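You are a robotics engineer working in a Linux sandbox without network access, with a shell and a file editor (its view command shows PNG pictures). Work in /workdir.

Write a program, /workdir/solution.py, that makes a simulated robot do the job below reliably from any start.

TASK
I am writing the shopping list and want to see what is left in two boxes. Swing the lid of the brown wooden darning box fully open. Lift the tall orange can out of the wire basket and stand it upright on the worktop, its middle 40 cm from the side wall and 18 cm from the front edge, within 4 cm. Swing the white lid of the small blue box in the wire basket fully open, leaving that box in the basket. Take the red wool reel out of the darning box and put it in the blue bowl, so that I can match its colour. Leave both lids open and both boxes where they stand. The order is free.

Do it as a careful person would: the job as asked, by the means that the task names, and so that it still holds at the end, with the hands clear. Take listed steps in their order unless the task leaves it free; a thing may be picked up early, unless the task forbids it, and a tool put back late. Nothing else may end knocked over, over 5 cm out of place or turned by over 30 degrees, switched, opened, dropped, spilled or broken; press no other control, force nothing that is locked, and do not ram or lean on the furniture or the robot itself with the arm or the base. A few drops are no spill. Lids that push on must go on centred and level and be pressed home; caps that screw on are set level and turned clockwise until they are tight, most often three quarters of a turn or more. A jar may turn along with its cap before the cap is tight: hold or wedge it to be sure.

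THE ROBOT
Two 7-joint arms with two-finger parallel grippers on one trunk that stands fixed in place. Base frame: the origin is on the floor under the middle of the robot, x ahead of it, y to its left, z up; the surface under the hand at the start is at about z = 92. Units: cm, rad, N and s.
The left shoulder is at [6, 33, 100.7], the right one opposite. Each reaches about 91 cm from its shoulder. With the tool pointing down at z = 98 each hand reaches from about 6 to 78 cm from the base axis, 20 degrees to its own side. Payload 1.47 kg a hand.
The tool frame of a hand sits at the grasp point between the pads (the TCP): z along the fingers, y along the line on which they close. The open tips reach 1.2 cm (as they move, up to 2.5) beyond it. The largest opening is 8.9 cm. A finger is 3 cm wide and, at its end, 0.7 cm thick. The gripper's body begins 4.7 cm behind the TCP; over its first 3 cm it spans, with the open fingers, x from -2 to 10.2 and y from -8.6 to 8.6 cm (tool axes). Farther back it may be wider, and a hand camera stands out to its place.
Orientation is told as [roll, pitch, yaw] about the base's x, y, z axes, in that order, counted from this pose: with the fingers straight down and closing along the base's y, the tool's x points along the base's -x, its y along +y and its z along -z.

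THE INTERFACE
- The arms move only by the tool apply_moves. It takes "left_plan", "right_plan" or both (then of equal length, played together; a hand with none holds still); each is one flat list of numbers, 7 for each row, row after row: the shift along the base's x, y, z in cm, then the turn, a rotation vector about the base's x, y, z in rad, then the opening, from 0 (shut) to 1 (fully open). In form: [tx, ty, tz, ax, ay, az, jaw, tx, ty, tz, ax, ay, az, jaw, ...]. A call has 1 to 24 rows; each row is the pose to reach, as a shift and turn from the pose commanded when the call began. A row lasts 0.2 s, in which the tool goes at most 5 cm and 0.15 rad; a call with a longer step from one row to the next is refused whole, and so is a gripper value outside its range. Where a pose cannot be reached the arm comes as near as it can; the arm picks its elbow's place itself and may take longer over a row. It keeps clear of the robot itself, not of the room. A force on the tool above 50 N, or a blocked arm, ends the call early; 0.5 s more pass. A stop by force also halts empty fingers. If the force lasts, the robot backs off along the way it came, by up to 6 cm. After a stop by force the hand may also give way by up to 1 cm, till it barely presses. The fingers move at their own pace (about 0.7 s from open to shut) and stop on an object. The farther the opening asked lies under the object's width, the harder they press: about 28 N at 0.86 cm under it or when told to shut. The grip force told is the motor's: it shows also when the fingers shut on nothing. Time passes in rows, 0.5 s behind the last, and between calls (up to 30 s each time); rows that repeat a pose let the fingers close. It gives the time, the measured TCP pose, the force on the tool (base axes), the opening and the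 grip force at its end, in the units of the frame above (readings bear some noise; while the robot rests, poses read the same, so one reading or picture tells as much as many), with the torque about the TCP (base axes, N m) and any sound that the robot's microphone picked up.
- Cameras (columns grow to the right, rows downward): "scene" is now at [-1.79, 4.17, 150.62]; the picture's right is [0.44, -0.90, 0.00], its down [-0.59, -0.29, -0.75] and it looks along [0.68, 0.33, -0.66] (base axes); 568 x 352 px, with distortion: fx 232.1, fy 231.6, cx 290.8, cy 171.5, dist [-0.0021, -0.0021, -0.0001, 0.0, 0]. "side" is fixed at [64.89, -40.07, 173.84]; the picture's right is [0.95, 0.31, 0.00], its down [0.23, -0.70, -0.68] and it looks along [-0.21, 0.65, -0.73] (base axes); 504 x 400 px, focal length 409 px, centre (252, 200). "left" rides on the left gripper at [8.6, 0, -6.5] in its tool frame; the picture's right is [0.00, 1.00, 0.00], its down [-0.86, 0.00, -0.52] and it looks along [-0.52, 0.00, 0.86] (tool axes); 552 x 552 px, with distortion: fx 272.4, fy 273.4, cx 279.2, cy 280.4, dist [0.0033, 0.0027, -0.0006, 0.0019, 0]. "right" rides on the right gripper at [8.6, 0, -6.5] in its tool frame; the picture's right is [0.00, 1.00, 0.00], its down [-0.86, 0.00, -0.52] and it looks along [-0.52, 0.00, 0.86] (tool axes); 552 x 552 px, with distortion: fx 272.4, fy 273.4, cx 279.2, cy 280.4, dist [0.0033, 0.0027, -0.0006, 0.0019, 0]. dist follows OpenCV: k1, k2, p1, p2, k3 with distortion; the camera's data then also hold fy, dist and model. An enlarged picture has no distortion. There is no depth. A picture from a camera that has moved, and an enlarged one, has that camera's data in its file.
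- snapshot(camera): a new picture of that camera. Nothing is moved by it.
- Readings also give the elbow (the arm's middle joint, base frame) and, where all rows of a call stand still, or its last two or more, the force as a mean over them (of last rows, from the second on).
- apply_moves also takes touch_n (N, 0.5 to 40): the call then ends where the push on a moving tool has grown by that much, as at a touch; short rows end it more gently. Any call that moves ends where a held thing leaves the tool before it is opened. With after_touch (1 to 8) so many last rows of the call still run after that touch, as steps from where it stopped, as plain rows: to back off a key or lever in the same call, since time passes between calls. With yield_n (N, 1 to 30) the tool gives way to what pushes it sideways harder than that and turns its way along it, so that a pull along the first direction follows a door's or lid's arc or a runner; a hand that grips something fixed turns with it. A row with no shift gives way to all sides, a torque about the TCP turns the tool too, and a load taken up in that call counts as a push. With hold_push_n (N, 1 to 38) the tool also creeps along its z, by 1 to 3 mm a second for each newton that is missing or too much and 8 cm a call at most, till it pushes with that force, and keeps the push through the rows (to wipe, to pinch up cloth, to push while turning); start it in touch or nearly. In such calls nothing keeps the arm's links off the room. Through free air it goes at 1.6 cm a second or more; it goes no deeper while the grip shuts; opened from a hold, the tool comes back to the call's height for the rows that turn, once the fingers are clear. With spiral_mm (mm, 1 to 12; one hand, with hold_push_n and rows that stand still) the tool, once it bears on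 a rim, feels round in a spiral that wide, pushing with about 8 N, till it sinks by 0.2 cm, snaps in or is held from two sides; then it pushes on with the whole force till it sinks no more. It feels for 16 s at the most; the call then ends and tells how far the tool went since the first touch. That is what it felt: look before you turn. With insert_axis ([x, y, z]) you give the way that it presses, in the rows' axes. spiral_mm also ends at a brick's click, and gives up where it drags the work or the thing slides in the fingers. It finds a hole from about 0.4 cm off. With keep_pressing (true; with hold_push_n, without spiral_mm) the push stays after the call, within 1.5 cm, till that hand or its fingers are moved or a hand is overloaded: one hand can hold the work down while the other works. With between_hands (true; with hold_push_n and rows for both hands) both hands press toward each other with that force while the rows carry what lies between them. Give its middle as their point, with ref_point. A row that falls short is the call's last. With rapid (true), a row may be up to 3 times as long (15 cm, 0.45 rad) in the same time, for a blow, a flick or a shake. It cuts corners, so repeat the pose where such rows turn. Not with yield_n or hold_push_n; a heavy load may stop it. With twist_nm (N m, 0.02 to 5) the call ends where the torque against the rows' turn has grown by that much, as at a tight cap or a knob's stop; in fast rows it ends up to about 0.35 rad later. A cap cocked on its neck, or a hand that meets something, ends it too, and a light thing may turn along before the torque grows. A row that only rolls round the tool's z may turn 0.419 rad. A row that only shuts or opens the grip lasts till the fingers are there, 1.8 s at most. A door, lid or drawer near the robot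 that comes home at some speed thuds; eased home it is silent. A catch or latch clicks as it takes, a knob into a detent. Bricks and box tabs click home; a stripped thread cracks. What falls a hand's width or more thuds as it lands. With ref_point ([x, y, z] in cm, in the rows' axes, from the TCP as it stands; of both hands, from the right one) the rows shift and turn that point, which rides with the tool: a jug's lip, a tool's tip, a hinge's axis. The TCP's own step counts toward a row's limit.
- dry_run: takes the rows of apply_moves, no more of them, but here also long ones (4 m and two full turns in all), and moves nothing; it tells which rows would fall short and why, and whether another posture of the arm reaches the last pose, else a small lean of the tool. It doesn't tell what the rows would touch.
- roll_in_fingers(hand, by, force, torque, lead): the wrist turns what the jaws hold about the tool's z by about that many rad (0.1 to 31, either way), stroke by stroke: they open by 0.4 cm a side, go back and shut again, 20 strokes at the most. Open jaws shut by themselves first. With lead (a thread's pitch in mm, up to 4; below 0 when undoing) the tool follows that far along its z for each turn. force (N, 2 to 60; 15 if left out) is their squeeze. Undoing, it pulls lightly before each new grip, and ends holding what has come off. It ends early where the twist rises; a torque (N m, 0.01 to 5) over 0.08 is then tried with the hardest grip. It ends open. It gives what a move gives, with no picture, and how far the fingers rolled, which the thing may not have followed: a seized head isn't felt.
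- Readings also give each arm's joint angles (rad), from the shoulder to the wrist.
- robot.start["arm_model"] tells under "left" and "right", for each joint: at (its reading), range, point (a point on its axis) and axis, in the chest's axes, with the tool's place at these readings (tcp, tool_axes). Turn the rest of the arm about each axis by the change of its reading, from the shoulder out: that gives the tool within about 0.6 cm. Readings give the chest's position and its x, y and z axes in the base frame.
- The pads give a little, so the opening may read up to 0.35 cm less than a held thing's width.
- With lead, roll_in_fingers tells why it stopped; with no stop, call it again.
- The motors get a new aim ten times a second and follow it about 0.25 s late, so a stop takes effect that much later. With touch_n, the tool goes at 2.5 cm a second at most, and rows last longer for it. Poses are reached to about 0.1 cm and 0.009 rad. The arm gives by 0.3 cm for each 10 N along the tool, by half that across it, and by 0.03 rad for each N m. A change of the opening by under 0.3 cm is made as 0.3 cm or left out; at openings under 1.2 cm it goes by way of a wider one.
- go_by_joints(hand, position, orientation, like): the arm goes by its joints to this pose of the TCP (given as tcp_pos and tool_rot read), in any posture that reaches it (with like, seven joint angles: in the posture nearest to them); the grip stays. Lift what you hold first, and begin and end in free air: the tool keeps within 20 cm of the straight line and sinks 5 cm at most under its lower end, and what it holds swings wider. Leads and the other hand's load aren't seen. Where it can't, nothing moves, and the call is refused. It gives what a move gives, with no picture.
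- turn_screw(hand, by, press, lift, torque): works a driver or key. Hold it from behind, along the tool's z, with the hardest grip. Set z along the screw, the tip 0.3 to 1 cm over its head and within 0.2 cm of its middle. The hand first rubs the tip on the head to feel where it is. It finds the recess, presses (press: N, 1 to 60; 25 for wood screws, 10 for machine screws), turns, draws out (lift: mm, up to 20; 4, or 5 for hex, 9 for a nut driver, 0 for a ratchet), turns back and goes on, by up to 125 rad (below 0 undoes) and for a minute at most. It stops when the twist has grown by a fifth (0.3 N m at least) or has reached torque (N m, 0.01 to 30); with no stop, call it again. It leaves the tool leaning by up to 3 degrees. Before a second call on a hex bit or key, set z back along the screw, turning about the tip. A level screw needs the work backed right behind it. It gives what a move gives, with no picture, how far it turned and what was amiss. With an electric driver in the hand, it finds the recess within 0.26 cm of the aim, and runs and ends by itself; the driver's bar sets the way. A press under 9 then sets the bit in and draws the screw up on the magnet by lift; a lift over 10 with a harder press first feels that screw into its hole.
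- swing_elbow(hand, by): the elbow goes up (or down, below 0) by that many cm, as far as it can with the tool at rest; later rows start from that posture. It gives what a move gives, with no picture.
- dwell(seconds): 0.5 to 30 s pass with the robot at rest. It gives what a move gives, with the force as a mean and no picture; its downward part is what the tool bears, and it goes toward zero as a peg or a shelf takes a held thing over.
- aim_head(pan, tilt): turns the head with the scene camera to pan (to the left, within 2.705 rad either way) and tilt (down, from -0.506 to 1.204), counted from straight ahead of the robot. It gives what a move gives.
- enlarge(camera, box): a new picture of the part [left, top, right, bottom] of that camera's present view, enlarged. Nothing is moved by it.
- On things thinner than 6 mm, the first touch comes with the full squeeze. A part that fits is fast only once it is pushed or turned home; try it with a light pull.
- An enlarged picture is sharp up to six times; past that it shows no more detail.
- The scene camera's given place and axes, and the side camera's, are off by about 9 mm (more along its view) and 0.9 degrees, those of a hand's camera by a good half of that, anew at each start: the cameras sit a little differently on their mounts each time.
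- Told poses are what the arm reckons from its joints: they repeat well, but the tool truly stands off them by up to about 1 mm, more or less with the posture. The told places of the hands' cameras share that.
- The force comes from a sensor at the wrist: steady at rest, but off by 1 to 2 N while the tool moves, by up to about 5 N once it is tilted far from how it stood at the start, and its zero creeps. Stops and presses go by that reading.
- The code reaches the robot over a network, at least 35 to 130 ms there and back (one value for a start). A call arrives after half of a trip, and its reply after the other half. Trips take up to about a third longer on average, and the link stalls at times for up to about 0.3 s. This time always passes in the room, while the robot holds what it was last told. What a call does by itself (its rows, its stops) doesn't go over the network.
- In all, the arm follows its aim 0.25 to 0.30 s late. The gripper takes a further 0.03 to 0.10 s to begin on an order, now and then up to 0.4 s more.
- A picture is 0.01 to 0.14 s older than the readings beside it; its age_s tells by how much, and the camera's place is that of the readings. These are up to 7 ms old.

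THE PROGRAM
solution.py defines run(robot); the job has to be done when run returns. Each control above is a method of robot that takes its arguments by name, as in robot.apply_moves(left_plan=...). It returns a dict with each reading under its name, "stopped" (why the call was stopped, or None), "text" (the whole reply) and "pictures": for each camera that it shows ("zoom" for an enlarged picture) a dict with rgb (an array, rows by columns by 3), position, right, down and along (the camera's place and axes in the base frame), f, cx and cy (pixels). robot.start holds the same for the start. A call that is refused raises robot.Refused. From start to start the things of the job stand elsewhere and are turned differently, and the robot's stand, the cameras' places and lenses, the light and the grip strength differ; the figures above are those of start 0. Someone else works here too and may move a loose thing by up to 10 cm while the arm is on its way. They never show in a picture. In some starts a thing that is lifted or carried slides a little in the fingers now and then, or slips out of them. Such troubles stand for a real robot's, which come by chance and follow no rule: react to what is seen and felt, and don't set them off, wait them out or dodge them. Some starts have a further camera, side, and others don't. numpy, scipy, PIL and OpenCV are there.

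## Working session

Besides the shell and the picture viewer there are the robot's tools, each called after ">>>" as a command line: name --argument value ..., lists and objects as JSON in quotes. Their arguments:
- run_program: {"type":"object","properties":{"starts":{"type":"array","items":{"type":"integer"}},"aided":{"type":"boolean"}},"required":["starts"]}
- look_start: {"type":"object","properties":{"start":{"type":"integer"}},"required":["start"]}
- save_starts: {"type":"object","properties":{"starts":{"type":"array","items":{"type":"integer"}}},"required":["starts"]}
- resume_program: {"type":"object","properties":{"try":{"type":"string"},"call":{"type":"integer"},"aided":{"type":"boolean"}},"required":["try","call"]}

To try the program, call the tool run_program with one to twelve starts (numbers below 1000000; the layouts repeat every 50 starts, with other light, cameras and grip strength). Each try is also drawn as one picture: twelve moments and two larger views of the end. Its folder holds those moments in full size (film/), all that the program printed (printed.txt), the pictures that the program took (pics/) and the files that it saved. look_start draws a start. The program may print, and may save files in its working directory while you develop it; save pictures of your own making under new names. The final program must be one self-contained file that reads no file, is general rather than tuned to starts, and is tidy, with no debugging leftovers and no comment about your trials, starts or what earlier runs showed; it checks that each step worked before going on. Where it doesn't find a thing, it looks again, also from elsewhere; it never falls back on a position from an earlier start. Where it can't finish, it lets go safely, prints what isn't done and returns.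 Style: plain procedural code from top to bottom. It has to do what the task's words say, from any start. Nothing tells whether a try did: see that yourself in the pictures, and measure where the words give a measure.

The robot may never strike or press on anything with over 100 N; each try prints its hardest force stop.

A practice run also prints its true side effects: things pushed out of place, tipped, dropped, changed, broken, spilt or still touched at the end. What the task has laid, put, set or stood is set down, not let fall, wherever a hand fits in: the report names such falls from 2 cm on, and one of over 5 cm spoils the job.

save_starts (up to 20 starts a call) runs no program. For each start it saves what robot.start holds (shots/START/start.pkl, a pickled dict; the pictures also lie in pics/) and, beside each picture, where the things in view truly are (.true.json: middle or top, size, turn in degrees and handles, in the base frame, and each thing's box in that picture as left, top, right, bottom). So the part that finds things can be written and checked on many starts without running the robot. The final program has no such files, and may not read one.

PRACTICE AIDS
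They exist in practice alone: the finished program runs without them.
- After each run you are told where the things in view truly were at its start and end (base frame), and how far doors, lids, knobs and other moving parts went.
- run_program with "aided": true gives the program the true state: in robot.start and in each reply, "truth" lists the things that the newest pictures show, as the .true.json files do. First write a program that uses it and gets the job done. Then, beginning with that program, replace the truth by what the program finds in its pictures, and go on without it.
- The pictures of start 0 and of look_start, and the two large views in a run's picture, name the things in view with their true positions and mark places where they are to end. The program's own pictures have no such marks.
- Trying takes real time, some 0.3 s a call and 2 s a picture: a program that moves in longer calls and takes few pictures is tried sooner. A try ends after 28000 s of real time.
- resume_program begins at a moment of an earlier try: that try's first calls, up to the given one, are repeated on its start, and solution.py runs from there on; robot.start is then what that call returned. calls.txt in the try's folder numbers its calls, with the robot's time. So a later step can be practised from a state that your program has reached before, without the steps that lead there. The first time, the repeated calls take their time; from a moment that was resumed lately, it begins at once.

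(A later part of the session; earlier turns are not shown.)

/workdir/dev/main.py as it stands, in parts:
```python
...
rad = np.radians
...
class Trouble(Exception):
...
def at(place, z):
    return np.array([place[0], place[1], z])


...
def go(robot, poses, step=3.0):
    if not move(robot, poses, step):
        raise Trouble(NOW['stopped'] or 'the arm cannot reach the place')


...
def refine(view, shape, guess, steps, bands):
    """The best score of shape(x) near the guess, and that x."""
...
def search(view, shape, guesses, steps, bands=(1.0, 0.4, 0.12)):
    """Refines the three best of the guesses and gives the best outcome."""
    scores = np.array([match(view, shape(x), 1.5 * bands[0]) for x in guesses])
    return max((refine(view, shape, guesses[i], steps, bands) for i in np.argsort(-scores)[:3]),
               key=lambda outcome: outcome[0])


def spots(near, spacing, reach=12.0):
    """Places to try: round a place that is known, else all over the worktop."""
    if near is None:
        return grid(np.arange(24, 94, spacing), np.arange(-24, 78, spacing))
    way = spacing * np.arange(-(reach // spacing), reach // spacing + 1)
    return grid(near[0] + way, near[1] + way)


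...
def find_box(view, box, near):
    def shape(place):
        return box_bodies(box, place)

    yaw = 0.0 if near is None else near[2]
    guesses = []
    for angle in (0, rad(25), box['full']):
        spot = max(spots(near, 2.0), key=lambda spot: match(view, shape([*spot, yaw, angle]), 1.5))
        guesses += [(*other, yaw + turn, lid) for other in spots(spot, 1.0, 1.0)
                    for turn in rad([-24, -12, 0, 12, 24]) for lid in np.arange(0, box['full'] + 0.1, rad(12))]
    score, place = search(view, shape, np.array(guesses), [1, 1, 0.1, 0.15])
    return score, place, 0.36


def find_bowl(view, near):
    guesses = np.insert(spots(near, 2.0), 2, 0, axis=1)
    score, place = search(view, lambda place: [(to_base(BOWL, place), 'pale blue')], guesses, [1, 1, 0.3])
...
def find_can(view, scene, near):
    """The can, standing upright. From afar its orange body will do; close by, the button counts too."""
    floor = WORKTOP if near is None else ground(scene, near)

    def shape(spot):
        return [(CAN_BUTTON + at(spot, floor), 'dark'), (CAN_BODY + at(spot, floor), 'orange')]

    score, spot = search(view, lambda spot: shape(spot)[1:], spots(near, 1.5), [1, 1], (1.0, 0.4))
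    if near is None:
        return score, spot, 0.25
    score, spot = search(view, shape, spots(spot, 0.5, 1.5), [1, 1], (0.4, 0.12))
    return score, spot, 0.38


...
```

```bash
    over_box, over_bowl = DARNING_RIM + 1 + REEL_HEIGHT, BOWL_RIM + 1.2 + REEL_HEIGHT
    lifted = reel - 3 * turn[:, 2]
    if not all(carry_reel(robot, held, top, turn, step=1.5) for top in (lifted, at(lifted, over_box))):
        return
    if -1 < redness(look(robot), at(lifted, over_box), []) < 0.4:
        not_red.append(reel)
        if carry_reel(robot, held, lifted, turn):
            put_reel_down(robot, held, reel, turn)
        return
    side = np.sign(to_thing(at(scene['bowl'], 0), place)[1])
    way_out = [to_base((-1.5, 8 * side, over_box), place)] if in_darning_box(scene, reel) else []
    if not all(carry_reel(robot, held, top, turn) for top in [*way_out, to_base((-2, 21 * side, over_box), place)]):
        return
    turn = about_z(place[2] + side * rad(60) - np.arctan2(turn[1, 0], turn[0, 0])) @ turn
    for offset, height in (((-8, 2 * side, 0), over_box), ((0, 0, 0), over_bowl)):
        for _ in range(3):
            expected = scene['bowl']
            if not carry_reel(robot, held, at(expected, height) + about_z(place[2]) @ offset, turn):
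                return
            sure, found = find(look(robot), scene, 'bowl', expected)
            if sure >= 1:
                scene['bowl'] = found
                if apart(found, expected) < 2:
                    break
            else:
                height += 5
        else:
            raise Trouble('the bowl is not where it was')
    if carry_reel(robot, held, at(scene['bowl'], over_bowl), turn):
        put_reel_down(robot, held, at(scene['bowl'], BOWL_FLOOR + REEL_HEIGHT), turn)


def reel_is_in_bowl(robot, scene):
    view = inspect(robot, scene, 'bowl')
    return any(apart(reel, scene['bowl']) < 3.8
               for reel in find_reels(view, spots(scene['bowl'], 0.6, 3.1), BOWL_FLOOR, 0.3))


def find_stray_reel(robot, scene, near):
    """A reel on the worktop round the place where the hand lost one, or None."""
    rise(robot, 118)
    travel(robot, at(near, 118) - 8 * heading(0), LOOK_DOWN)
    guesses = spots(near, 0.7, 18)
    guesses = guesses[~in_darning_box(scene, np.insert(guesses, 2, 0, axis=1))]
    reels = find_reels(look(robot), guesses, WORKTOP, 0.35)
    return min(reels, key=lambda reel: apart(reel, near), default=None)


def move_red_reel(robot, scene):
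    where(robot, scene, 'bowl')
    if where(robot, scene, 'darning box')[3] < rad(90):
        raise Trouble('the darning box is not open')
    not_red, stray = [], None
    for _ in range(6):
        held = take_reel(robot, scene, choose_reel(robot, scene, not_red) if stray is None else stray)
        if held is not None:
            reel_to_bowl(robot, scene, held, not_red)
        let_go_at = pose()[0]
        grip(robot, REEL_OPENING + 0.3)
        rise(robot, 107)
        if held is not None and reel_is_in_bowl(robot, scene):
            return
        stray = find_stray_reel(robot, scene, let_go_at)
    raise Trouble('the reel does not get into the bowl')


# ---------------------------------------------------------------- the can
# A hold is the height of the grip above the can's foot, and the pitch at which the can is upright.

def measure_hold(robot):
    """The hold as the can's button shows it, or None if that is not to be made out."""
    view, (tcp, turn) = look(robot), pose()

    def shape(x):
        upright = turn @ about_y(np.pi / 2 + x[1])
        return [((CAN_BUTTON - x[0] * UP) @ upright.T + tcp + turn @ (0, x[2], 0.2), 'dark')]

    guesses = grid(CAN_GRIP + np.arange(-0.9, 6, 0.3), CAN_PITCH + rad(np.arange(-16, 17, 2)), [0])
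    score, x = search(view, shape, guesses, [1, 0.15, 0.5], (0.2, 0.1))
    return x[:2] if score > 0.45 else None


def take_can(robot, scene):
    """Closes the fingers on the can from the side; False if it has been moved or the grip has missed."""
    expected = scene['can']
    yaw = can_yaw(scene, expected)
    turn, height = pitched(yaw, CAN_PITCH), ground(scene, expected) + CAN_GRIP
    go(robot, [(at(expected, height + 0.5) - 7.5 * heading(yaw), turn)])
    sure, spot = find(look(robot), scene, 'can', expected)
    if sure < 1 or apart(spot, expected) > 1.5:
        return False
    scene['can'] = (expected + spot) / 2
    go(robot, [(at(scene['can'], height) - 0.2 * heading(yaw), turn)], step=1.5)
    grip(robot, 0)
    return abs(NOW['left_opening'] - 2 * CAN_RADIUS) < 0.5


def can_route(scene):
    """Short steps for the can's foot: over the basket's rim, then low along the worktop to the goal."""
    start, goal, box = scene['can'], scene['goal'], scene['blue box']
    corners = [at(start, 0)]
    if in_basket(scene, start, CAN_RADIUS):
        corners.append(to_base((to_thing(corners[0], box)[0], -BASKET_REACH[1] - CAN_RADIUS - 1.2, 0), box))
    if corners[-1][0] > goal[0] + 5:
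        corners.append(np.array([goal[0], corners[-1][1], 0]))
    corners.append(at(goal, 0))

    def height(spot):
        near_bowl = 'bowl' in scene and apart(spot, scene['bowl']) < BOWL_RADIUS + CAN_RADIUS + 1
        return BASKET_RIM + 1.2 if near_bowl or in_basket(scene, spot, CAN_RADIUS + 1) else WORKTOP + 1.5

    route = [at(start, ground(scene, start))]
    for one, other in zip(corners, corners[1:]):
        length = 2.0 if in_basket(scene, one) else 3.0
        for spot in np.linspace(one, other, int(apart(one, other) / length) + 2)[1:]:
            level = max(height(route[-1]), height(spot))
            if level != route[-1][2]:
                route.append(at(route[-1], level))
            route.append(at(spot, level))
    return route[1:]


def carry_can(robot, scene):
    """Carries the can along its route, watching it in the fingers; it stops where the can has slipped far."""
    hold, route = np.array([CAN_GRIP, CAN_PITCH]), can_route(scene)
    yaws = np.linspace(can_yaw(scene, scene['can']), can_yaw(scene, scene['goal']), len(route))

    def bring(foot, yaw):
        scene['can'] = foot[:2]
        return move(robot, [(foot + hold[0] * UP - 0.2 * heading(yaw), pitched(yaw, hold[1]))], step=1.5)

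    for foot, yaw in zip(route, yaws):
        if not bring(foot, yaw):
            return
        seen = measure_hold(robot) if holding() else None
        if seen is None or seen[0] > hold[0] + 2.2:
            return
        if seen[0] > hold[0] + 0.5 or abs(seen[1] - hold[1]) > rad(3):
            shift(robot, max(seen[0] - hold[0], 0.3) * UP, step=1.5)
            hold = seen
            bring(foot, yaw)


def stand_can(robot, scene):
    where(robot, scene, 'goal')
    where(robot, scene, 'blue box')
    for tries in range(6):
        inspect(robot, scene, 'can')
        if apart(scene['can'], scene['goal']) < 2.0:
            return
        if tries == 5:
            break
        if take_can(robot, scene):
            carry_can(robot, scene)
        if holding():
            set_down(robot, 7, 6.0)
        grip(robot, 7.5)
        shift(robot, -8 * pose()[1][:, 2], step=2)
    raise Trouble('the can does not get to its place')


# ---------------------------------------------------------------- the job

def run(robot):
    steps = [('the darning box is not fully open', open_darning_box),
             ('the red reel is not in the bowl', move_red_reel),
             ('the orange can is not at its place', stand_can),
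             ('the blue box is not fully open', open_blue_box),
             ('the darning box is not fully open', open_darning_box)]
    try:
        scene = survey(robot)
    except (Trouble, robot.Refused) as why:
        print('Not done: all of the job:', why)
        return
    undone = {}
    for lack, step in steps:
        try:
            step(robot, scene)
            undone.pop(lack, None)
        except (Trouble, robot.Refused) as why:
            undone[lack] = why
            withdraw(robot)
    rise(robot, 126)
    for lack, why in undone.items():
        print(f'Not done: {lack}: {why}')
    if not undone:
        print('Done.')
E
cat > trace.py <<'E'


def _trace():
    import functools, time
    np.set_printoptions(precision=2, suppress=True, linewidth=200)
    out = open('trace.txt', 'w'); g = globals()
    def short(v):
        if isinstance(v, dict): return ''
        if isinstance(v, (tuple, list)): return '(' + ' '.join(short(a) for a in v[:8]) + ')'
        if isinstance(v, np.ndarray): return str(np.round(v[:, 2] if v.shape == (3, 3) else v, 2).tolist()) if v.size < 30 else str(v.shape)
        if isinstance(v, (float, np.floating)): return '%.2f' % v
        return str(v) if isinstance(v, (str, int, bool, np.bool_, type(None))) else ''
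    def wrap(name):
        f = g[name]
        def w(*a, **k):
            t0 = time.process_time(); r = f(*a, **k); dt = time.process_time() - t0
            if name == 'move': line = 'move %s -> %s %s F %s w %s %s' % (short(a[1][-1][0]), r, (NOW['stopped'] or '')[:70], NOW['left_ft_force'], NOW['left_opening'], NOW.get('sound', ''))
            elif name == 'travel': line = 'travel %s err %.2f q %s elbow %s' % (short(a[1]), np.linalg.norm(pose()[0] - a[1]), np.round(NOW['left_joint angles'], 1), np.round(NOW['left_elbow']))
            elif name == 'snapshot': line = 'snapshot'
            elif name in ('redness', 'plan_grasp', 'roomier_spot'): line = '%s %s -> %s' % (name, short(a[1]), short(r))
            else: line = '%s %s -> %s' % (name, ' '.join(short(v) for v in a if isinstance(v, str)), short(r))
            print('%.1f' % NOW['time_s'], line, '(%.1fs)' % dt if dt > 1 else '', file=out, flush=True); return r
        g[name] = w
    for n in 'move travel calibrate find find_reels redness plan_grasp roomier_spot measure_hold take_reel take_can choose_reel'.split():
        if n in g: wrap(n)
_trace()
E
cat > mk.sh <<'E'
cd /workdir; cat dev/main.py dev/trace.py "$@" > solution.py; python -m pyflakes dev/main.py 2>/dev/null; python -m py_compile solution.py
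E
cat > off.py <<'E'
from main import *
import pickle,time,main
np.set_printoptions(precision=2, suppress=True, linewidth=200)
for s in (10,11,13,14,30,4,7,9):
    L={t:(p,T,S) for t,p,T,S in pickle.load(open(f'/workdir/runs/015_start{s}/log.pkl','rb'))}
    def tr(t,n,k='centre'): return np.array([x[k] for tt in [t,*L] for x in L[tt][1] if x['name']==n and k in x][0])
    t0=time.time(); NOW['offset']=calibrate([L[t][0] for t in('survey2','survey','lid')]); w=np.median(L['survey2'][0]['rgb'][170:400,150:400].reshape(-1,3),0); NOW['gains']=(w.mean()/w).astype('f4')
    T={'darning box':lambda t:tr(t,'darning box')[:2],'bowl':lambda t:tr(t,'wool bowl')[:2],'can':lambda t:tr(t,'deodorant can')[:2],'blue box':lambda t:tr(t,'cotton bud box lid','pivot')[:2]-(4.7,0),'goal':lambda t:tr(t,'corner worktop','top')[:2]+(-5,10)}
    scene={}; o=[]
    for n,t,near in (('darning box','survey',0),('bowl','survey',0),('blue box','survey2',0),('can','survey2',0),('goal','survey2',0),('darning box','lid',1),('darning box','top',1),('bowl','bowl',1),('bowl','bowl2',1),('can','can',1),('can','can2',1),('blue box','cotton',1),('blue box','cend',1)):
        sure,p=find(develop(L[t][0]),scene,n,scene[n] if near else None); scene[n]=p
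        o.append('%s %.1f %s'%(t,sure,np.round(np.r_[p[:2]-T[n](t),np.degrees(p[2:])],1).tolist()))
    print(s,' | '.join(o),'%.0fs'%(time.time()-t0))
E
python off.py
```

```text
10 survey 2.0 [0.2, 0.1, -0.2, 0.9] | survey 3.0 [0.2, -0.2, 0.7] | survey2 1.9 [0.6, -0.3, 1.3, 23.4] | survey2 1.6 [0.5, 0.0] | survey2 3.4 [0.0, -0.7] | lid 2.1 [0.1, 0.0, -0.3, -1.4] | top 1.4 [0.3, 0.1, -0.3, 103.8] | bowl 1.9 [-0.1, 0.4, -0.1] | bowl2 1.5 [0.0, 0.0, -2.2] | can 1.7 [0.0, -0.1] | can2 1.2 [-0.2, -0.3] | cotton 2.2 [0.1, -0.3, 1.1, 25.6] | cend 2.2 [0.1, -0.1, -0.1, 109.6] 7s
11 survey 1.9 [0.3, 0.1, -0.1, 0.8] | survey 3.0 [0.4, -0.2, -0.6] | survey2 2.1 [0.8, -0.1, 1.0, 23.1] | survey2 2.2 [0.8, 0.0] | survey2 3.8 [0.3, -0.5] | lid 1.7 [0.4, 0.1, -0.6, 2.2] | top 1.5 [0.3, 0.0, -0.5, 104.7] | bowl 2.0 [0.1, 0.2, -1.1] | bowl2 1.4 [0.1, 0.0, -1.6] | can 1.9 [0.2, -0.0] | can2 1.8 [0.1, -0.1] | cotton 2.2 [0.2, -0.2, 0.9, 24.6] | cend 2.1 [0.2, -0.0, -0.6, 109.9] 7s
13 survey 1.5 [-0.1, 0.7, -0.6, 3.6] | survey 3.2 [-0.3, 0.1, -0.9] | survey2 1.9 [-0.2, -0.1, 1.2, 24.5] | survey2 2.2 [-0.4, 0.1] | survey2 2.8 [-0.3, -0.1] | lid 2.0 [-0.1, 0.4, -0.4, -0.2] | top 1.3 [-0.2, 0.4, -0.6, 104.7] | bowl 1.4 [-0.4, 0.6, 3.7] | bowl2 1.3 [-0.2, -0.1, -7.0] | can 1.7 [-0.2, -0.4] | can2 0.9 [-0.3, -0.8] | cotton 0.2 [16.5, -3.0, -14.2, -9.1] | cend 2.3 [-0.3, 0.3, -4.0, 2.6] 7s
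14 survey 2.0 [0.1, 0.4, 0.0, 1.8] | survey 3.1 [-0.0, 0.1, 1.2] | survey2 2.0 [0.2, 0.1, 1.6, 23.8] | survey2 1.3 [0.1, 0.3] | survey2 3.7 [-0.3, -0.2] | lid 2.0 [0.2, 0.3, 0.0, 0.4] | top 1.6 [0.2, 0.2, -0.5, 104.7] | bowl 2.0 [-0.0, 0.3, 0.6] | bowl2 1.7 [0.1, 0.3, 2.0] | can 1.9 [0.1, 0.3] | can2 1.4 [0.1, 0.3] | cotton 2.1 [-0.0, 0.0, 1.2, 25.3] | cend 2.2 [-0.1, 0.2, -0.4, 110.4] 7s
30 survey 1.3 [-0.0, 0.3, -0.5, 4.8] | survey 3.0 [-0.0, -0.1, -0.5] | survey2 1.7 [0.3, -0.3, 1.0, 23.3] | survey2 1.4 [0.0, 0.1] | survey2 3.2 [-0.3, -0.5] | lid 1.9 [0.1, 0.2, -0.0, -1.1] | top 1.4 [0.2, 0.2, -0.3, 103.8] | bowl 1.9 [-0.1, 0.2, 0.7] | bowl2 1.6 [0.0, 0.2, 0.2] | can 1.7 [0.0, 0.0] | can2 1.5 [0.0, 0.0] | cotton 2.1 [-0.1, -0.1, 1.2, 25.9] | cend 2.1 [-0.1, -0.1, 0.0, 111.1] 7s
4 survey 1.3 [-0.1, 0.5, -0.3, 0.8] | survey 2.9 [-0.1, 0.2, 0.1] | survey2 1.8 [0.2, 0.0, 0.9, 23.9] | survey2 2.1 [0.1, 0.3] | survey2 2.8 [-0.4, -0.2] | lid 1.9 [0.0, 0.3, -0.2, -0.0] | top 1.4 [0.1, 0.3, -0.4, 104.6] | bowl 1.8 [-0.1, 0.1, -0.8] | bowl2 1.6 [0.1, 0.1, 0.2] | can 1.8 [0.1, 0.1] | can2 1.3 [0.2, 0.1] | cotton 2.1 [-0.1, -0.1, 1.1, 26.1] | cend 2.1 [-0.1, 0.1, -0.9, 110.8] 7s
7 survey 2.0 [-0.1, 0.1, -0.0, -0.3] | survey 2.9 [-0.1, -0.3, 1.1] | survey2 1.8 [0.1, -0.3, 1.2, 23.6] | survey2 2.4 [0.1, -0.1] | survey2 3.1 [-0.3, -0.5] | lid 2.0 [-0.1, 0.0, -0.1, -0.6] | top 1.4 [-0.1, 0.0, -0.0, 105.1] | bowl 1.7 [-0.2, 0.2, 1.3] | bowl2 1.4 [-0.0, -0.0, -1.7] | can 1.7 [-0.1, -0.3] | can2 1.1 [-0.2, -0.3] | cotton 2.2 [-0.1, -0.3, 1.2, 25.6] | cend 2.1 [-0.2, -0.1, -0.5, 109.6] 7s
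9 survey 1.6 [0.2, 0.1, -0.2, 1.2] | survey 3.2 [0.1, -0.1, 0.3] | survey2 1.9 [0.5, -0.3, 1.2, 23.5] | survey2 1.4 [0.5, 0.0] | survey2 4.2 [-0.1, -0.5] | lid 2.0 [0.2, 0.1, -0.2, -0.6] | top 1.5 [0.3, 0.0, -0.5, 104.3] | bowl 2.0 [0.0, 0.2, 1.5] | bowl2 1.5 [0.1, 0.1, -0.9] | can 1.9 [0.2, -0.0] | can2 1.6 [0.1, -0.0] | cotton 2.2 [0.0, -0.2, 1.0, 25.4] | cend 2.2 [0.0, -0.1, 0.0, 110.4] 7s
```

```bash
cd /workdir/dev; python - <<'E'
s=open('main.py').read()
s=s.replace("""    score, place = search(view, shape, np.array(guesses), [1, 1, 0.1, 0.15])
    return score, place, 0.36
""","""    score, place = search(view, shape, np.array(guesses), [1, 1, 0.1, 0.15])
    if place[3] < rad(6):
        score, shut = refine(view, lambda x: shape([*x, 0]), place[:3], [1, 1, 0.1], (0.4, 0.12))
        place = np.r_[shut, 0]
    return score, place, 0.33
""")
s=s.replace('''    """The can, standing upright. From afar its orange body will do; close by, the button counts too."""''','''    """The can, standing upright, by its orange body. Close by, its button tells the distance better."""''')
s=s.replace("""    score, spot = search(view, shape, spots(spot, 0.5, 1.5), [1, 1], (0.4, 0.12))
    return score, spot, 0.38
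""","""    return score, search(view, shape, spots(spot, 0.5, 1.5), [1, 1], (0.4, 0.12))[1], 0.4
""")
s=s.replace("""    scene['can'] = (expected + spot) / 2
    go(robot, [(at(scene['can'], height)""","""    go(robot, [(at(expected, height)""")
open('main.py','w').write(s)
E
sh mk.sh
```

```text
(no output)
```

>>> run_program --starts '[4]'

```text
start 4: the program ran to its end; ended at 166 s after 138 calls; force stops 0; side effects: none; picture: runs/016_start4/film.png
truly, at the start (base frame, cm): darning box lid middle [51.6, 0.1, 99.4], turned to -0.0 degrees (shut 0.0, open 105.0); deodorant can middle [79.6, 44.2, 102.5], turned -40.0 degrees; corner worktop top [50.0, 20.0, 92.0], turned -90.0 degrees; cotton bud box lid middle [72.1, 51.0, 99.9], turned to 24.3 degrees (shut 0.0, open 110.0); wool bowl top [66.0, 20.1, 92.5], turned -90.0 degrees; darning box middle [52.0, 0.1, 95.5], turned -90.0 degrees
truly, at the end (base frame, cm): darning box lid middle [61.9, 0.1, 106.7], turned to 105.0 degrees (shut 0.0, open 105.0); deodorant can middle [44.4, 29.9, 102.1], turned -28.0 degrees; corner worktop top [50.0, 20.0, 92.0], turned -90.0 degrees; cotton bud box lid middle [78.7, 51.1, 101.6], turned to 110.0 degrees (shut 0.0, open 110.0); darning wool reel middle [66.0, 20.1, 93.3], turned -110.0 degrees; wool bowl top [66.0, 20.1, 92.5], turned -90.0 degrees; darning box middle [52.1, 0.1, 95.5], turned -90.0 degrees; darning wool reel middle [49.0, 2.7, 93.3], turned 58.0 degrees; darning wool reel middle [49.0, -2.8, 93.3], turned -19.0 degrees; deodorant can button middle [44.4, 29.9, 113.0], slid to -0.0 (shut 0.0, open 0.3); darning wool reel middle [55.3, 2.7, 93.3], turned -122.0 degrees; darning wool reel middle [55.4, -2.5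, 93.3], turned -14.0 degrees; darning wool reel middle [48.8, 8.5, 93.3], turned -123.0 degrees; darning wool reel middle [55.3, 8.4, 93.3], turned -41.0 degrees; darning wool reel middle [55.3, -8.4, 93.3], turned -140.0 degrees; hand soap bottle pump middle [85.2, 2.3, 108.4], slid to -0.0 (shut 0.0, open 1.3)
truly, parts that move: darning box lid turns from 0 (shut) to 105 (open) degrees: -0 at the start, -0 to 105 on the way, 105 at the end; cotton bud box lid turns from 0 (shut) to 110 (open) degrees: 24.3 at the start, 24.3 to 110 on the way, 110 at the end; deodorant can button slides from 0 (shut) to 3 (open) mm: -0 at the start, -0 to -0 on the way, -0 at the end; hand soap bottle pump slides from 0 (shut) to 13 (open) mm: -0 at the start, -0 to -0 on the way, -0 at the end; tap lever turns from 0 (shut) to 28 (open) degrees: -0 at the start, -0 to -0 on the way, -0 at the end; air freshener can button slides from 0 (shut) to 3 (open) mm: -0 at the start, -0 to -0 on the way, -0 at the end
Done.
```

```bash
cd /workdir; ls; ls dev runs; wc -l dev/main.py; cat dev/mk.sh dev/trace.py
```

```text
__pycache__
dev
pics
runs
shots
solution.py
start0
dev:
a1.py
a10.py
a2.py
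a3.py
a4.py
a5.py
a6.py
a7.py
a8.py
a9.py
aided1.py
aided2.py
b1.py
b2.py
b3.py
b4.py
b5.py
base.py
cal.pkl
cal1.py
cal2.pkl
cal2.py
cal3.pkl
cal3.py
chk1.py
clear.py
clear2.py
col.py
ds.pkl
ds.py
fing.py
fing2.py
fm.py
grip.py
kin.py
lay.pkl
lay.py
logs.py
m.png
main.py
mk.sh
mont.py
off.py
ortho.py
pl.py
see.py
seg.npy
seg2.npy
seq.py
seq2.py
showlog.py
summ.py
t1.py
t2.py
t3.py
tpl.py
trace.py
tv.py
vis.py

runs:
004_start2
005_start0
006_start0
007_start0
008_start0
009_start0
010_start19
010_start20
010_start26
010_start30
010_start46
010_start7
011_start19
011_start20
011_start30
011_start7
012_start0
013_start20
014_start1
014_start13
014_start19
014_start30
014_start4
014_start46
014_start8
014_start9
015_start10
015_start11
015_start12
015_start13
015_start14
015_start3
015_start30
015_start4
015_start46
015_start5
015_start7
015_start9
016_start4
1008 dev/main.py
cd /workdir; cat dev/main.py dev/trace.py "$@" > solution.py; python -m pyflakes dev/main.py 2>/dev/null; python -m py_compile solution.py


def _trace():
    import functools, time
    np.set_printoptions(precision=2, suppress=True, linewidth=200)
    out = open('trace.txt', 'w'); g = globals()
    def short(v):
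        if isinstance(v, dict): return ''
        if isinstance(v, (tuple, list)): return '(' + ' '.join(short(a) for a in v[:8]) + ')'
        if isinstance(v, np.ndarray): return str(np.round(v[:, 2] if v.shape == (3, 3) else v, 2).tolist()) if v.size < 30 else str(v.shape)
        if isinstance(v, (float, np.floating)): return '%.2f' % v
        return str(v) if isinstance(v, (str, int, bool, np.bool_, type(None))) else ''
    def wrap(name):
        f = g[name]
        def w(*a, **k):
            t0 = time.process_time(); r = f(*a, **k); dt = time.process_time() - t0
            if name == 'move': line = 'move %s -> %s %s F %s w %s %s' % (short(a[1][-1][0]), r, (NOW['stopped'] or '')[:70], NOW['left_ft_force'], NOW['left_opening'], NOW.get('sound', ''))
            elif name == 'travel': line = 'travel %s err %.2f q %s elbow %s' % (short(a[1]), np.linalg.norm(pose()[0] - a[1]), np.round(NOW['left_joint angles'], 1), np.round(NOW['left_elbow']))
            elif name == 'snapshot': line = 'snapshot'
            elif name in ('redness', 'plan_grasp', 'roomier_spot'): line = '%s %s -> %s' % (name, short(a[1]), short(r))
            else: line = '%s %s -> %s' % (name, ' '.join(short(v) for v in a if isinstance(v, str)), short(r))
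            print('%.1f' % NOW['time_s'], line, '(%.1fs)' % dt if dt > 1 else '', file=out, flush=True); return r
        g[name] = w
    for n in 'move travel calibrate find find_reels redness plan_grasp roomier_spot measure_hold take_reel take_can choose_reel'.split():
        if n in g: wrap(n)
_trace()
```

```bash
cd /workdir; sed -n 1,420p dev/main.py
```

```text
"""Opens the darning box, puts its red reel in the blue bowl, stands the orange can on the
worktop and opens the small blue box. The can goes before the white lid, which would hit it.

The left arm does the work. It finds each thing by fitting the thing's outline to pictures
of its hand camera. Lengths are in cm and angles in rad. A thing's place is
(x, y, yaw, lid angle) in the base frame, as far as it has these.
"""
import itertools

import cv2
import numpy as np
from scipy.optimize import least_squares, minimize
from scipy.spatial.transform import Rotation

rad = np.radians
UP = np.array([0.0, 0.0, 1.0])
NOW = {}  # the latest readings, the opening asked for and the camera's calibration


class Trouble(Exception):
    """A step cannot go on."""


# ---------------------------------------------------------------- geometry

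def grid(*axes):
    return np.array(list(itertools.product(*axes)), float)


def ring(radius, z, count=24):
    angle = np.arange(count) * 2 * np.pi / count
    return np.column_stack([radius * np.cos(angle), radius * np.sin(angle), np.full(count, z)])


def rounded_square(half, z):
    circle = ring(1, 0, 32)
    return half * circle / (np.abs(circle) ** 2.85).sum(1, keepdims=True) ** (1 / 2.85) + z * UP


def about_z(angle):
    c, s = np.cos(angle), np.sin(angle)
    return np.array([[c, -s, 0], [s, c, 0], [0, 0, 1]])


def about_y(angle):
    c, s = np.cos(angle), np.sin(angle)
    return np.array([[c, 0, s], [0, 1, 0], [-s, 0, c]])


def heading(yaw):
    return about_z(yaw)[:, 0]


def at(place, z):
    return np.array([place[0], place[1], z])


def apart(one, other):
    return np.linalg.norm(np.asarray(one)[..., :2] - np.asarray(other)[..., :2], axis=-1)


def to_base(points, place):
    return np.asarray(points) @ about_z(place[2]).T + at(place, 0)


def to_thing(points, place):
    return (np.asarray(points) - at(place, 0)) @ about_z(place[2])


def aim(fingers, camera_side):
    """The tool's axes with its z along the first direction and its x toward the second."""
    z = np.asarray(fingers) / np.linalg.norm(fingers)
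    y = np.cross(z, camera_side)
    y /= np.linalg.norm(y)
    return np.column_stack([np.cross(y, z), y, z])


def pitched(yaw, pitch):
    """The tool pointing along yaw, that far below the level, with the camera on top."""
    return about_z(yaw) @ about_y(pitch) @ aim((1, 0, 0), UP)


# ---------------------------------------------------------------- the hand and the things

FINGERS_DOWN = np.diag([-1.0, 1.0, -1.0])
SHOULDER = np.array([6.0, 33.0, 100.7])
WIDE = 8.9
LOOK_DOWN = pitched(0, rad(59))
LOOKOUTS = [(44, 42, 130), (44, 16, 130), (38, 50, 127), (54, 30, 126), (40, -4, 128)]

# Edges of the open fingers that the hand camera sees against the room (tool frame).
FINGER_EDGES = np.array([
    [(1.538, -5.138, -0.126), (1.550, -5.132, 0.674)], [(1.590, 5.168, 0.611), (1.577, 5.161, -0.190)],
    [(1.505, -5.052, 1.074), (1.506, -4.732, 1.071)], [(1.537, 4.748, 1.009), (1.538, 5.068, 1.007)],
    [(0.966, -4.405, 1.083), (-0.842, -4.428, 1.105)], [(-0.818, 4.458, 1.044), (0.986, 4.438, 1.019)],
    [(-1.366, -4.377, 0.504), (-1.409, -4.392, -2.197)], [(-1.367, 4.433, -2.247), (-1.336, 4.418, 0.446)],
    [(0.681, -5.876, -2.161), (0.703, -5.856, -0.561)], [(1.045, 5.668, -0.702), (1.036, 5.686, -2.293)]])
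CAMERA_PLACE = np.array([8.63, 0, -6.43])
CAMERA_AXES = np.array([(0, 1, 0), (-0.856, 0, -0.517), (-0.517, 0, 0.856)])

# The hand opened for a reel, in tool axes from the middle between the fingertips.
REEL_OPENING = 5.5
FINGERTIPS = np.array([(x, side * (REEL_OPENING / 2 + out), -back)
                       for side in (-1, 1) for x in (-1.5, -0.7, 0, 0.7, 1.5)
                       for out, back in ((0, 0), (0.7, 0), (1.35, 1))])
KNUCKLES = np.array([(x * half, side * (REEL_OPENING / 2 + out), -back)
                     for side in (-1, 1) for x in (-1, 1)
                     for out, back, half in ((1.35, 1, 1.5), (1.35, 4.2, 1.5), (2.2, 5, 1.5), (2.5, 5.3, 1.2),
                                             (2.8, 5.55, 1), (3.1, 5.8, 1), (3.4, 6.1, 1), (3.7, 6.4, 1),
                                             (4.8, 7.4, 1))])
HAND_BODY = np.vstack([KNUCKLES, grid((-3, 3), (-7.5, 7.5), (-9,)), grid((10.5,), (-2.5, 2.5), (-8,))])

WORKTOP = 92.0
FROM_FRONT, FROM_WALL = 18.0, 40.0

# A box has its origin on the floor below its middle and its hinge on the +x side.
BOXES = {
    'darning box': dict(body=grid((-7.5, 7.5), (-12, 12), (92, 99)), hinge=np.array([7.5, 0, 99.2]),
                        lid=grid((-15.8, 0), (-12, 12), (-0.2, 0.35)), length=15.8, full=rad(105),
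                        colour='wood', lid_colour='wood', label=None, finger_y=3.0, overrun=rad(3)),
    'blue box': dict(body=grid((-4.6, 4.6), (-6.5, 6.5), (92.6, 97.3)), hinge=np.array([4.7, 0, 97.4]),
                     lid=grid((-9.4, 0.1), (-6.55, 6.55), (0, 1.2)), length=9.4, full=rad(110),
                     colour='deep blue', lid_colour='light', label=grid((-6.85, -2.5), (-3.68, 3.68), (1.3,)),
                     finger_y=0.0, overrun=rad(6))}
DARNING_INSIDE, DARNING_WALL, DARNING_FLOOR, DARNING_RIM = np.array([7.0, 11.5]), 0.5, 92.5, 99.0
REEL_RADIUS, REEL_HEIGHT, WOOL_RADIUS, REEL_BITE = 2.39, 1.6, 2.2, 1.1
BOWL = np.vstack([rounded_square(5.5, 96), rounded_square(4.95, 92.3)])
BOWL_RADIUS, BOWL_FLOOR, BOWL_RIM = 6.2, 92.5, 96.0
BASKET_REACH = np.array([17.6, 12.5])  # how far the basket can extend from the box that is in it
BASKET_FLOOR, BASKET_RIM = 92.4, 96.6
CAN_RADIUS, CAN_GRIP, CAN_PITCH = 2.25, 13.8, rad(20)
CAN_BODY = np.vstack([ring(2.2, 0.4), ring(2.2, 16.1)])
CAN_BUTTON = np.vstack([ring(1.5, 20.35), ring(1.62, 21.1), ring(1.33, 21.52)])


def tip_reach(opening):
    """How far the fingertips stand beyond the TCP."""
    return np.sqrt(5.5 ** 2 - (opening / 2 - 0.89) ** 2) - 3.0


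# ---------------------------------------------------------------- moving

def pose(hand='left'):
    turn = Rotation.from_euler('xyz', NOW[hand + '_tool_rot']).as_matrix() @ FINGERS_DOWN
    return np.array(NOW[hand + '_tcp_pos'], float), turn


def turn_between(one, other):
    return Rotation.from_matrix(other @ one.T).as_rotvec()


def move(robot, poses, step=3.0, hand='left', **options):
    """Goes straight through the poses, step cm a row, and tells whether it got to the last."""
    rows, (here, turn) = [], pose(hand)
    for there, new_turn in poses:
        shift, spin = there - here, turn_between(turn, new_turn)
        count = int(np.ceil(max(np.linalg.norm(shift) / step, np.linalg.norm(spin) / 0.13, 1)))
        rows += [(here + shift * part, Rotation.from_rotvec(spin * part).as_matrix() @ turn)
                 for part in np.arange(1, count + 1) / count]
        here, turn = there, new_turn
    jaw = NOW['asked'] / WIDE if hand == 'left' else 1.0
    for first in range(0, len(rows), 24):
        start, start_turn = pose(hand)
        plan = [float(value) for place, axes in rows[first:first + 24]
                for value in (*(place - start), *turn_between(start_turn, axes), jaw)]
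        NOW.update(robot.apply_moves(**{hand + '_plan': plan}, **options))
        if NOW['stopped'] or np.linalg.norm(pose(hand)[0] - rows[first:first + 24][-1][0]) > 1.0:
            return False
    return True


def go(robot, poses, step=3.0):
    if not move(robot, poses, step):
        raise Trouble(NOW['stopped'] or 'the arm cannot reach the place')


def shift(robot, by, step=3.0, **options):
    here, turn = pose()
    return move(robot, [(here + by, turn)], step, **options)


def grip(robot, opening):
    if opening != NOW['asked']:
        NOW['asked'] = opening
        NOW.update(robot.apply_moves(left_plan=[0, 0, 0, 0, 0, 0, opening / WIDE] * 3))


def holding():
    return NOW['left_opening'] > max(NOW['asked'] + 0.5, 1.5)


def arm_chain(angles):
    """The tool's pose at these joint angles, and each joint's point and axis."""
    model = NOW['arm_model']['left']
    turn, origin, points, axes = np.eye(3), np.array(NOW['chest position'], float), [], []
    for point, axis, change in zip(np.array(model['point']), np.array(model['axis']), angles - model['at']):
        points.append(turn @ point + origin)
        axes.append(turn @ axis)
        joint = Rotation.from_rotvec(axis * change).as_matrix()
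        origin, turn = origin + turn @ (point - joint @ point), turn @ joint
    return turn @ model['tcp'] + origin, turn @ np.array(model['tool_axes']).T, np.array(points), np.array(axes)


def posture(place, turn):
    """Joint angles for a pose with the elbow straight up, clear of the wall; None if out of reach."""
    wrist = place - 25 * turn[:, 2] - SHOULDER
    angles = np.array([-np.arctan2(wrist[1], wrist[0]), -0.2, 0, 1.9, 0, 1.0, 0])
    low, high = np.array(NOW['arm_model']['left']['range']).T
    for _ in range(80):
        tcp, tool, points, axes = arm_chain(angles)
        error = np.r_[(place - tcp) / 30, turn_between(tool, turn)]
        if np.linalg.norm(error) < 2e-3:
            return angles
        jacobian = np.vstack([np.cross(axes, tcp - points).T / 30, axes.T])
        jacobian[:, 2] = 0
        change = jacobian.T @ np.linalg.solve(jacobian @ jacobian.T + 2e-3 * np.eye(6), error)
        angles = np.clip(angles + change * min(1, 0.3 / np.abs(change).max()), low + 0.03, high - 0.03)
    return None


def travel(robot, place, turn):
    """Goes through free air to a pose, or as near as the arm comes."""
    place, (here, old_turn) = np.array(place, float), pose()
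    far = np.linalg.norm(place - here) > 9 or np.linalg.norm(turn_between(old_turn, turn)) > 0.3
    angles = posture(place, turn) if far else None
    if angles is not None:
        told = Rotation.from_matrix(turn @ FINGERS_DOWN).as_euler('xyz')
        try:
            NOW.update(robot.go_by_joints(hand='left', position=place.tolist(), orientation=told.tolist(),
                                          like=angles.tolist()))
        except robot.Refused:
            angles = None
    if angles is None:
        move(robot, [(place, turn)])
    if NOW['stopped']:
        raise Trouble(NOW['stopped'])


def rise(robot, height=123.0):
    """Lifts the hand straight up, above all that stands on the worktop."""
    if pose()[0][2] < height - 1:
        shift(robot, (height - pose()[0][2]) * UP)


def set_down(robot, depth, opening):
    """Lowers the held thing by at most depth, till it stands, and opens the fingers."""
    shift(robot, -depth * UP, step=0.3, touch_n=2.8)
    grip(robot, opening)


def withdraw(robot):
    """Sets down whatever is held and draws the hand back and up."""
    if holding():
        set_down(robot, pose()[0][2] - WORKTOP, NOW['left_opening'] + 1.2)
    if pose()[0][2] < 118:
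        shift(robot, -8 * pose()[1][:, 2], step=2)
    rise(robot)


# ---------------------------------------------------------------- pictures

def snapshot(robot):
    return robot.snapshot(camera='left')['pictures']['left']


def straighten(picture):
    """The picture without distortion, and its camera matrix."""
    f, cx, cy = picture['f'], picture['cx'], picture['cy']
    lens = np.array([[f, 0, cx], [0, picture.get('fy', f), cy], [0, 0, 1]])
    pinhole = np.array([[f, 0, cx], [0, f, cy], [0, 0, 1]])
    maps = cv2.initUndistortRectifyMap(lens, np.array(picture.get('dist', np.zeros(5)), float), None, pinhole,
                                       picture['rgb'].shape[1::-1], cv2.CV_32FC1)
    return cv2.remap(picture['rgb'].astype('f4'), *maps, cv2.INTER_LINEAR, borderMode=cv2.BORDER_REPLICATE), pinhole


def mounted(place, axes, pinhole, offset):
    """A camera that sits off its told pose by offset (a shift and a turn in its own axes)."""
    return {'eye': place + offset[:3] @ axes, 'f': pinhole[0, 0],
            'lens': pinhole @ Rotation.from_rotvec(offset[3:]).as_matrix().T @ axes}


def project(view, points):
    seen = (points - view['eye']) @ view['lens'].T
    return seen[..., :2] / np.maximum(seen[..., 2:], 0.5)


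def sample(image, pixels):
    """The image's values at the pixels; nan outside it."""
    values = cv2.remap(image, pixels.reshape(1, -1, 2).astype('f4'), None, cv2.INTER_LINEAR,
                       borderValue=(np.nan,) * 4)
    return values.reshape(pixels.shape[:-1] + image.shape[2:])


def calibrate(pictures):
    """Finds how the camera sits on the hand from the open fingers, dark in all these pictures."""
    images, pinholes = zip(*map(straighten, pictures))
    grey = cv2.GaussianBlur(np.max([image.mean(2) for image in images], 0), (0, 0), 0.7)
    points = np.linspace(FINGER_EDGES[:, 0], FINGER_EDGES[:, 1], 8, axis=1)

    def pixels(offset):
        return project(mounted(CAMERA_PLACE, CAMERA_AXES, pinholes[0], offset), points)

    along = np.diff(pixels(np.zeros(6))[:, [0, -1]], axis=1)
    out = along[..., ::-1] * (1, -1) / np.linalg.norm(along, axis=2, keepdims=True)

    def edge(where, half):
        return np.nan_to_num(sample(grey, where + half * out) - sample(grey, where - half * out))

    across = np.arange(-1.4, 1.41, 0.14)
    offset = max(grid(across, across, np.arange(-2.4, 2.41, 0.3), [0], [0], [0]),
                 key=lambda guess: np.tanh(edge(pixels(guess), 3.5) / 40).sum())
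    usual = np.array([0.4, 0.4, 0.7, 0.005, 0.005, 0.005])
    for reach in (5, 3, 2):
        expected, ways = pixels(offset), np.arange(-reach, reach + 0.01, 0.25)[:, None, None]
        edges = np.clip([edge(expected + way * out, 1.0) for way in ways], 0, None)
        weight = edges * np.exp(-0.5 * (ways - ways[edges.argmax(0), 0, 0]) ** 2) + 1e-9
        seen = expected + ((weight * ways).sum(0) / weight.sum(0))[..., None] * out
        trust = np.clip(edges.max(0) / 20, 0, 1) / 0.6
        offset = least_squares(lambda e: np.r_[(((pixels(e) - seen) * out).sum(2) * trust).ravel(), e / usual],
                               offset, loss='cauchy', f_scale=2, x_scale=usual).x
    return offset


def ramp(values, low, high):
    return np.clip((values - low) / (high - low), 0, 1)


def develop(picture):
    """A view: the calibrated camera, and for each colour a layer that is high where it shows."""
    rgb, pinhole = straighten(picture)
    rgb *= NOW['gains']
    axes = np.array([picture['right'], picture['down'], picture['along']])
    r, g, b = cv2.split(np.log(cv2.GaussianBlur(rgb, (0, 0), 0.7) + 8))
    return {**mounted(np.array(picture['position']), axes, pinhole, NOW['offset']), 'rgb': rgb,
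            'light': (r + g + b) / 3, 'dark': -(r + g + b) / 3, 'card': r - b / 2,
            'wood': ramp(r - b, 0.08, 0.36), 'orange': ramp(r - b, 0.45, 1.0) * ramp(r - g, 0.2, 0.4),
            'deep blue': ramp(b - g, 0.2, 0.7), 'pale blue': ramp(b - r, 0.04, 0.3) * ramp(b - g, 0.7, 0.45)}


def look(robot):
    return develop(snapshot(robot))


def look_closer(robot, view, points):
    """An enlarged view of the part of the present view that holds the points."""
    pixels, size = project(view, points), len(view['rgb']) - 1
    half = min(np.ptp(pixels, axis=0).max(), size) / 2
    middle = np.clip((pixels.min(0) + pixels.max(0)) / 2, half, size - half)
    box = [int(value) for value in (*(middle - half), *(middle + half))]
    return develop(robot.enlarge(camera='left', box=box)['pictures']['zoom'])


# ---------------------------------------------------------------- fitting outlines

def match(view, bodies, band):
    """How well convex bodies, listed from front to back, stand out in their colours.

    It is the mean contrast, from -1 to 1, over band cm on either side of their outlines."""
    contrasts, in_front = [], []
    for points, colour in bodies:
        hull = cv2.convexHull(project(view, points).astype('f4'))[:, 0]
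        sides = np.roll(hull, -1, 0) - hull
        lengths = np.hypot(*sides.T) + 1e-6
        normals = sides[:, ::-1] * (1, -1) / lengths[:, None]
        ends = np.cumsum(lengths)
        way = (np.arange(96) + 0.5) / 96 * ends[-1]
        i = np.searchsorted(ends, way)
        edge = hull[i] + sides[i] * (1 + (way - ends[i]) / lengths[i])[:, None]
        out = normals[i] * max(1.5, band * view['f'] / np.linalg.norm(points[0] - view['eye']))
        a = sample(view[colour], edge + out * np.array([-1, -0.4, 0.4, 1])[:, None, None])
        seen = np.ones(len(edge), bool)
        for other_normals, limits in in_front:
            seen &= (edge @ other_normals.T > limits).any(1)
        contrasts.append(np.tanh(a[0] + a[1] - a[2] - a[3])[seen])
        in_front.append((normals, (hull * normals).sum(1)))
    contrasts = np.concatenate(contrasts)
    return np.nansum(contrasts) / len(contrasts)


def refine(view, shape, guess, steps, bands):
    """The best score of shape(x) near the guess, and that x."""
    for band in bands:
        options = dict(initial_simplex=np.vstack([guess, guess + np.diag(steps) * band]),
                       maxfev=45 * len(guess), xatol=0, fatol=0)
        best = minimize(lambda x: -match(view, shape(x), band), guess, method='Nelder-Mead', options=options)
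        guess = best.x
    return -best.fun, guess


def search(view, shape, guesses, steps, bands=(1.0, 0.4, 0.12)):
    """Refines the three best of the guesses and gives the best outcome."""
    scores = np.array([match(view, shape(x), 1.5 * bands[0]) for x in guesses])
    return max((refine(view, shape, guesses[i], steps, bands) for i in np.argsort(-scores)[:3]),
               key=lambda outcome: outcome[0])


def spots(near, spacing, reach=12.0):
    """Places to try: round a place that is known, else all over the worktop."""
    if near is None:
        return grid(np.arange(24, 94, spacing), np.arange(-24, 78, spacing))
    way = spacing * np.arange(-(reach // spacing), reach // spacing + 1)
    return grid(near[0] + way, near[1] + way)


# ---------------------------------------------------------------- finding things

def box_bodies(box, place):
    def on_lid(points):
        return to_base(points @ about_y(place[3]).T + box['hinge'], place)

    bodies = [(on_lid(box['lid']), box['lid_colour']), (to_base(box['body'], place), box['colour'])]
    if box['label'] is not None and place[3] < rad(70):
        bodies.insert(0, (on_lid(box['label']), box['colour']))
    return bodies


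def find_box(view, box, near):
    def shape(place):
        return box_bodies(box, place)
```

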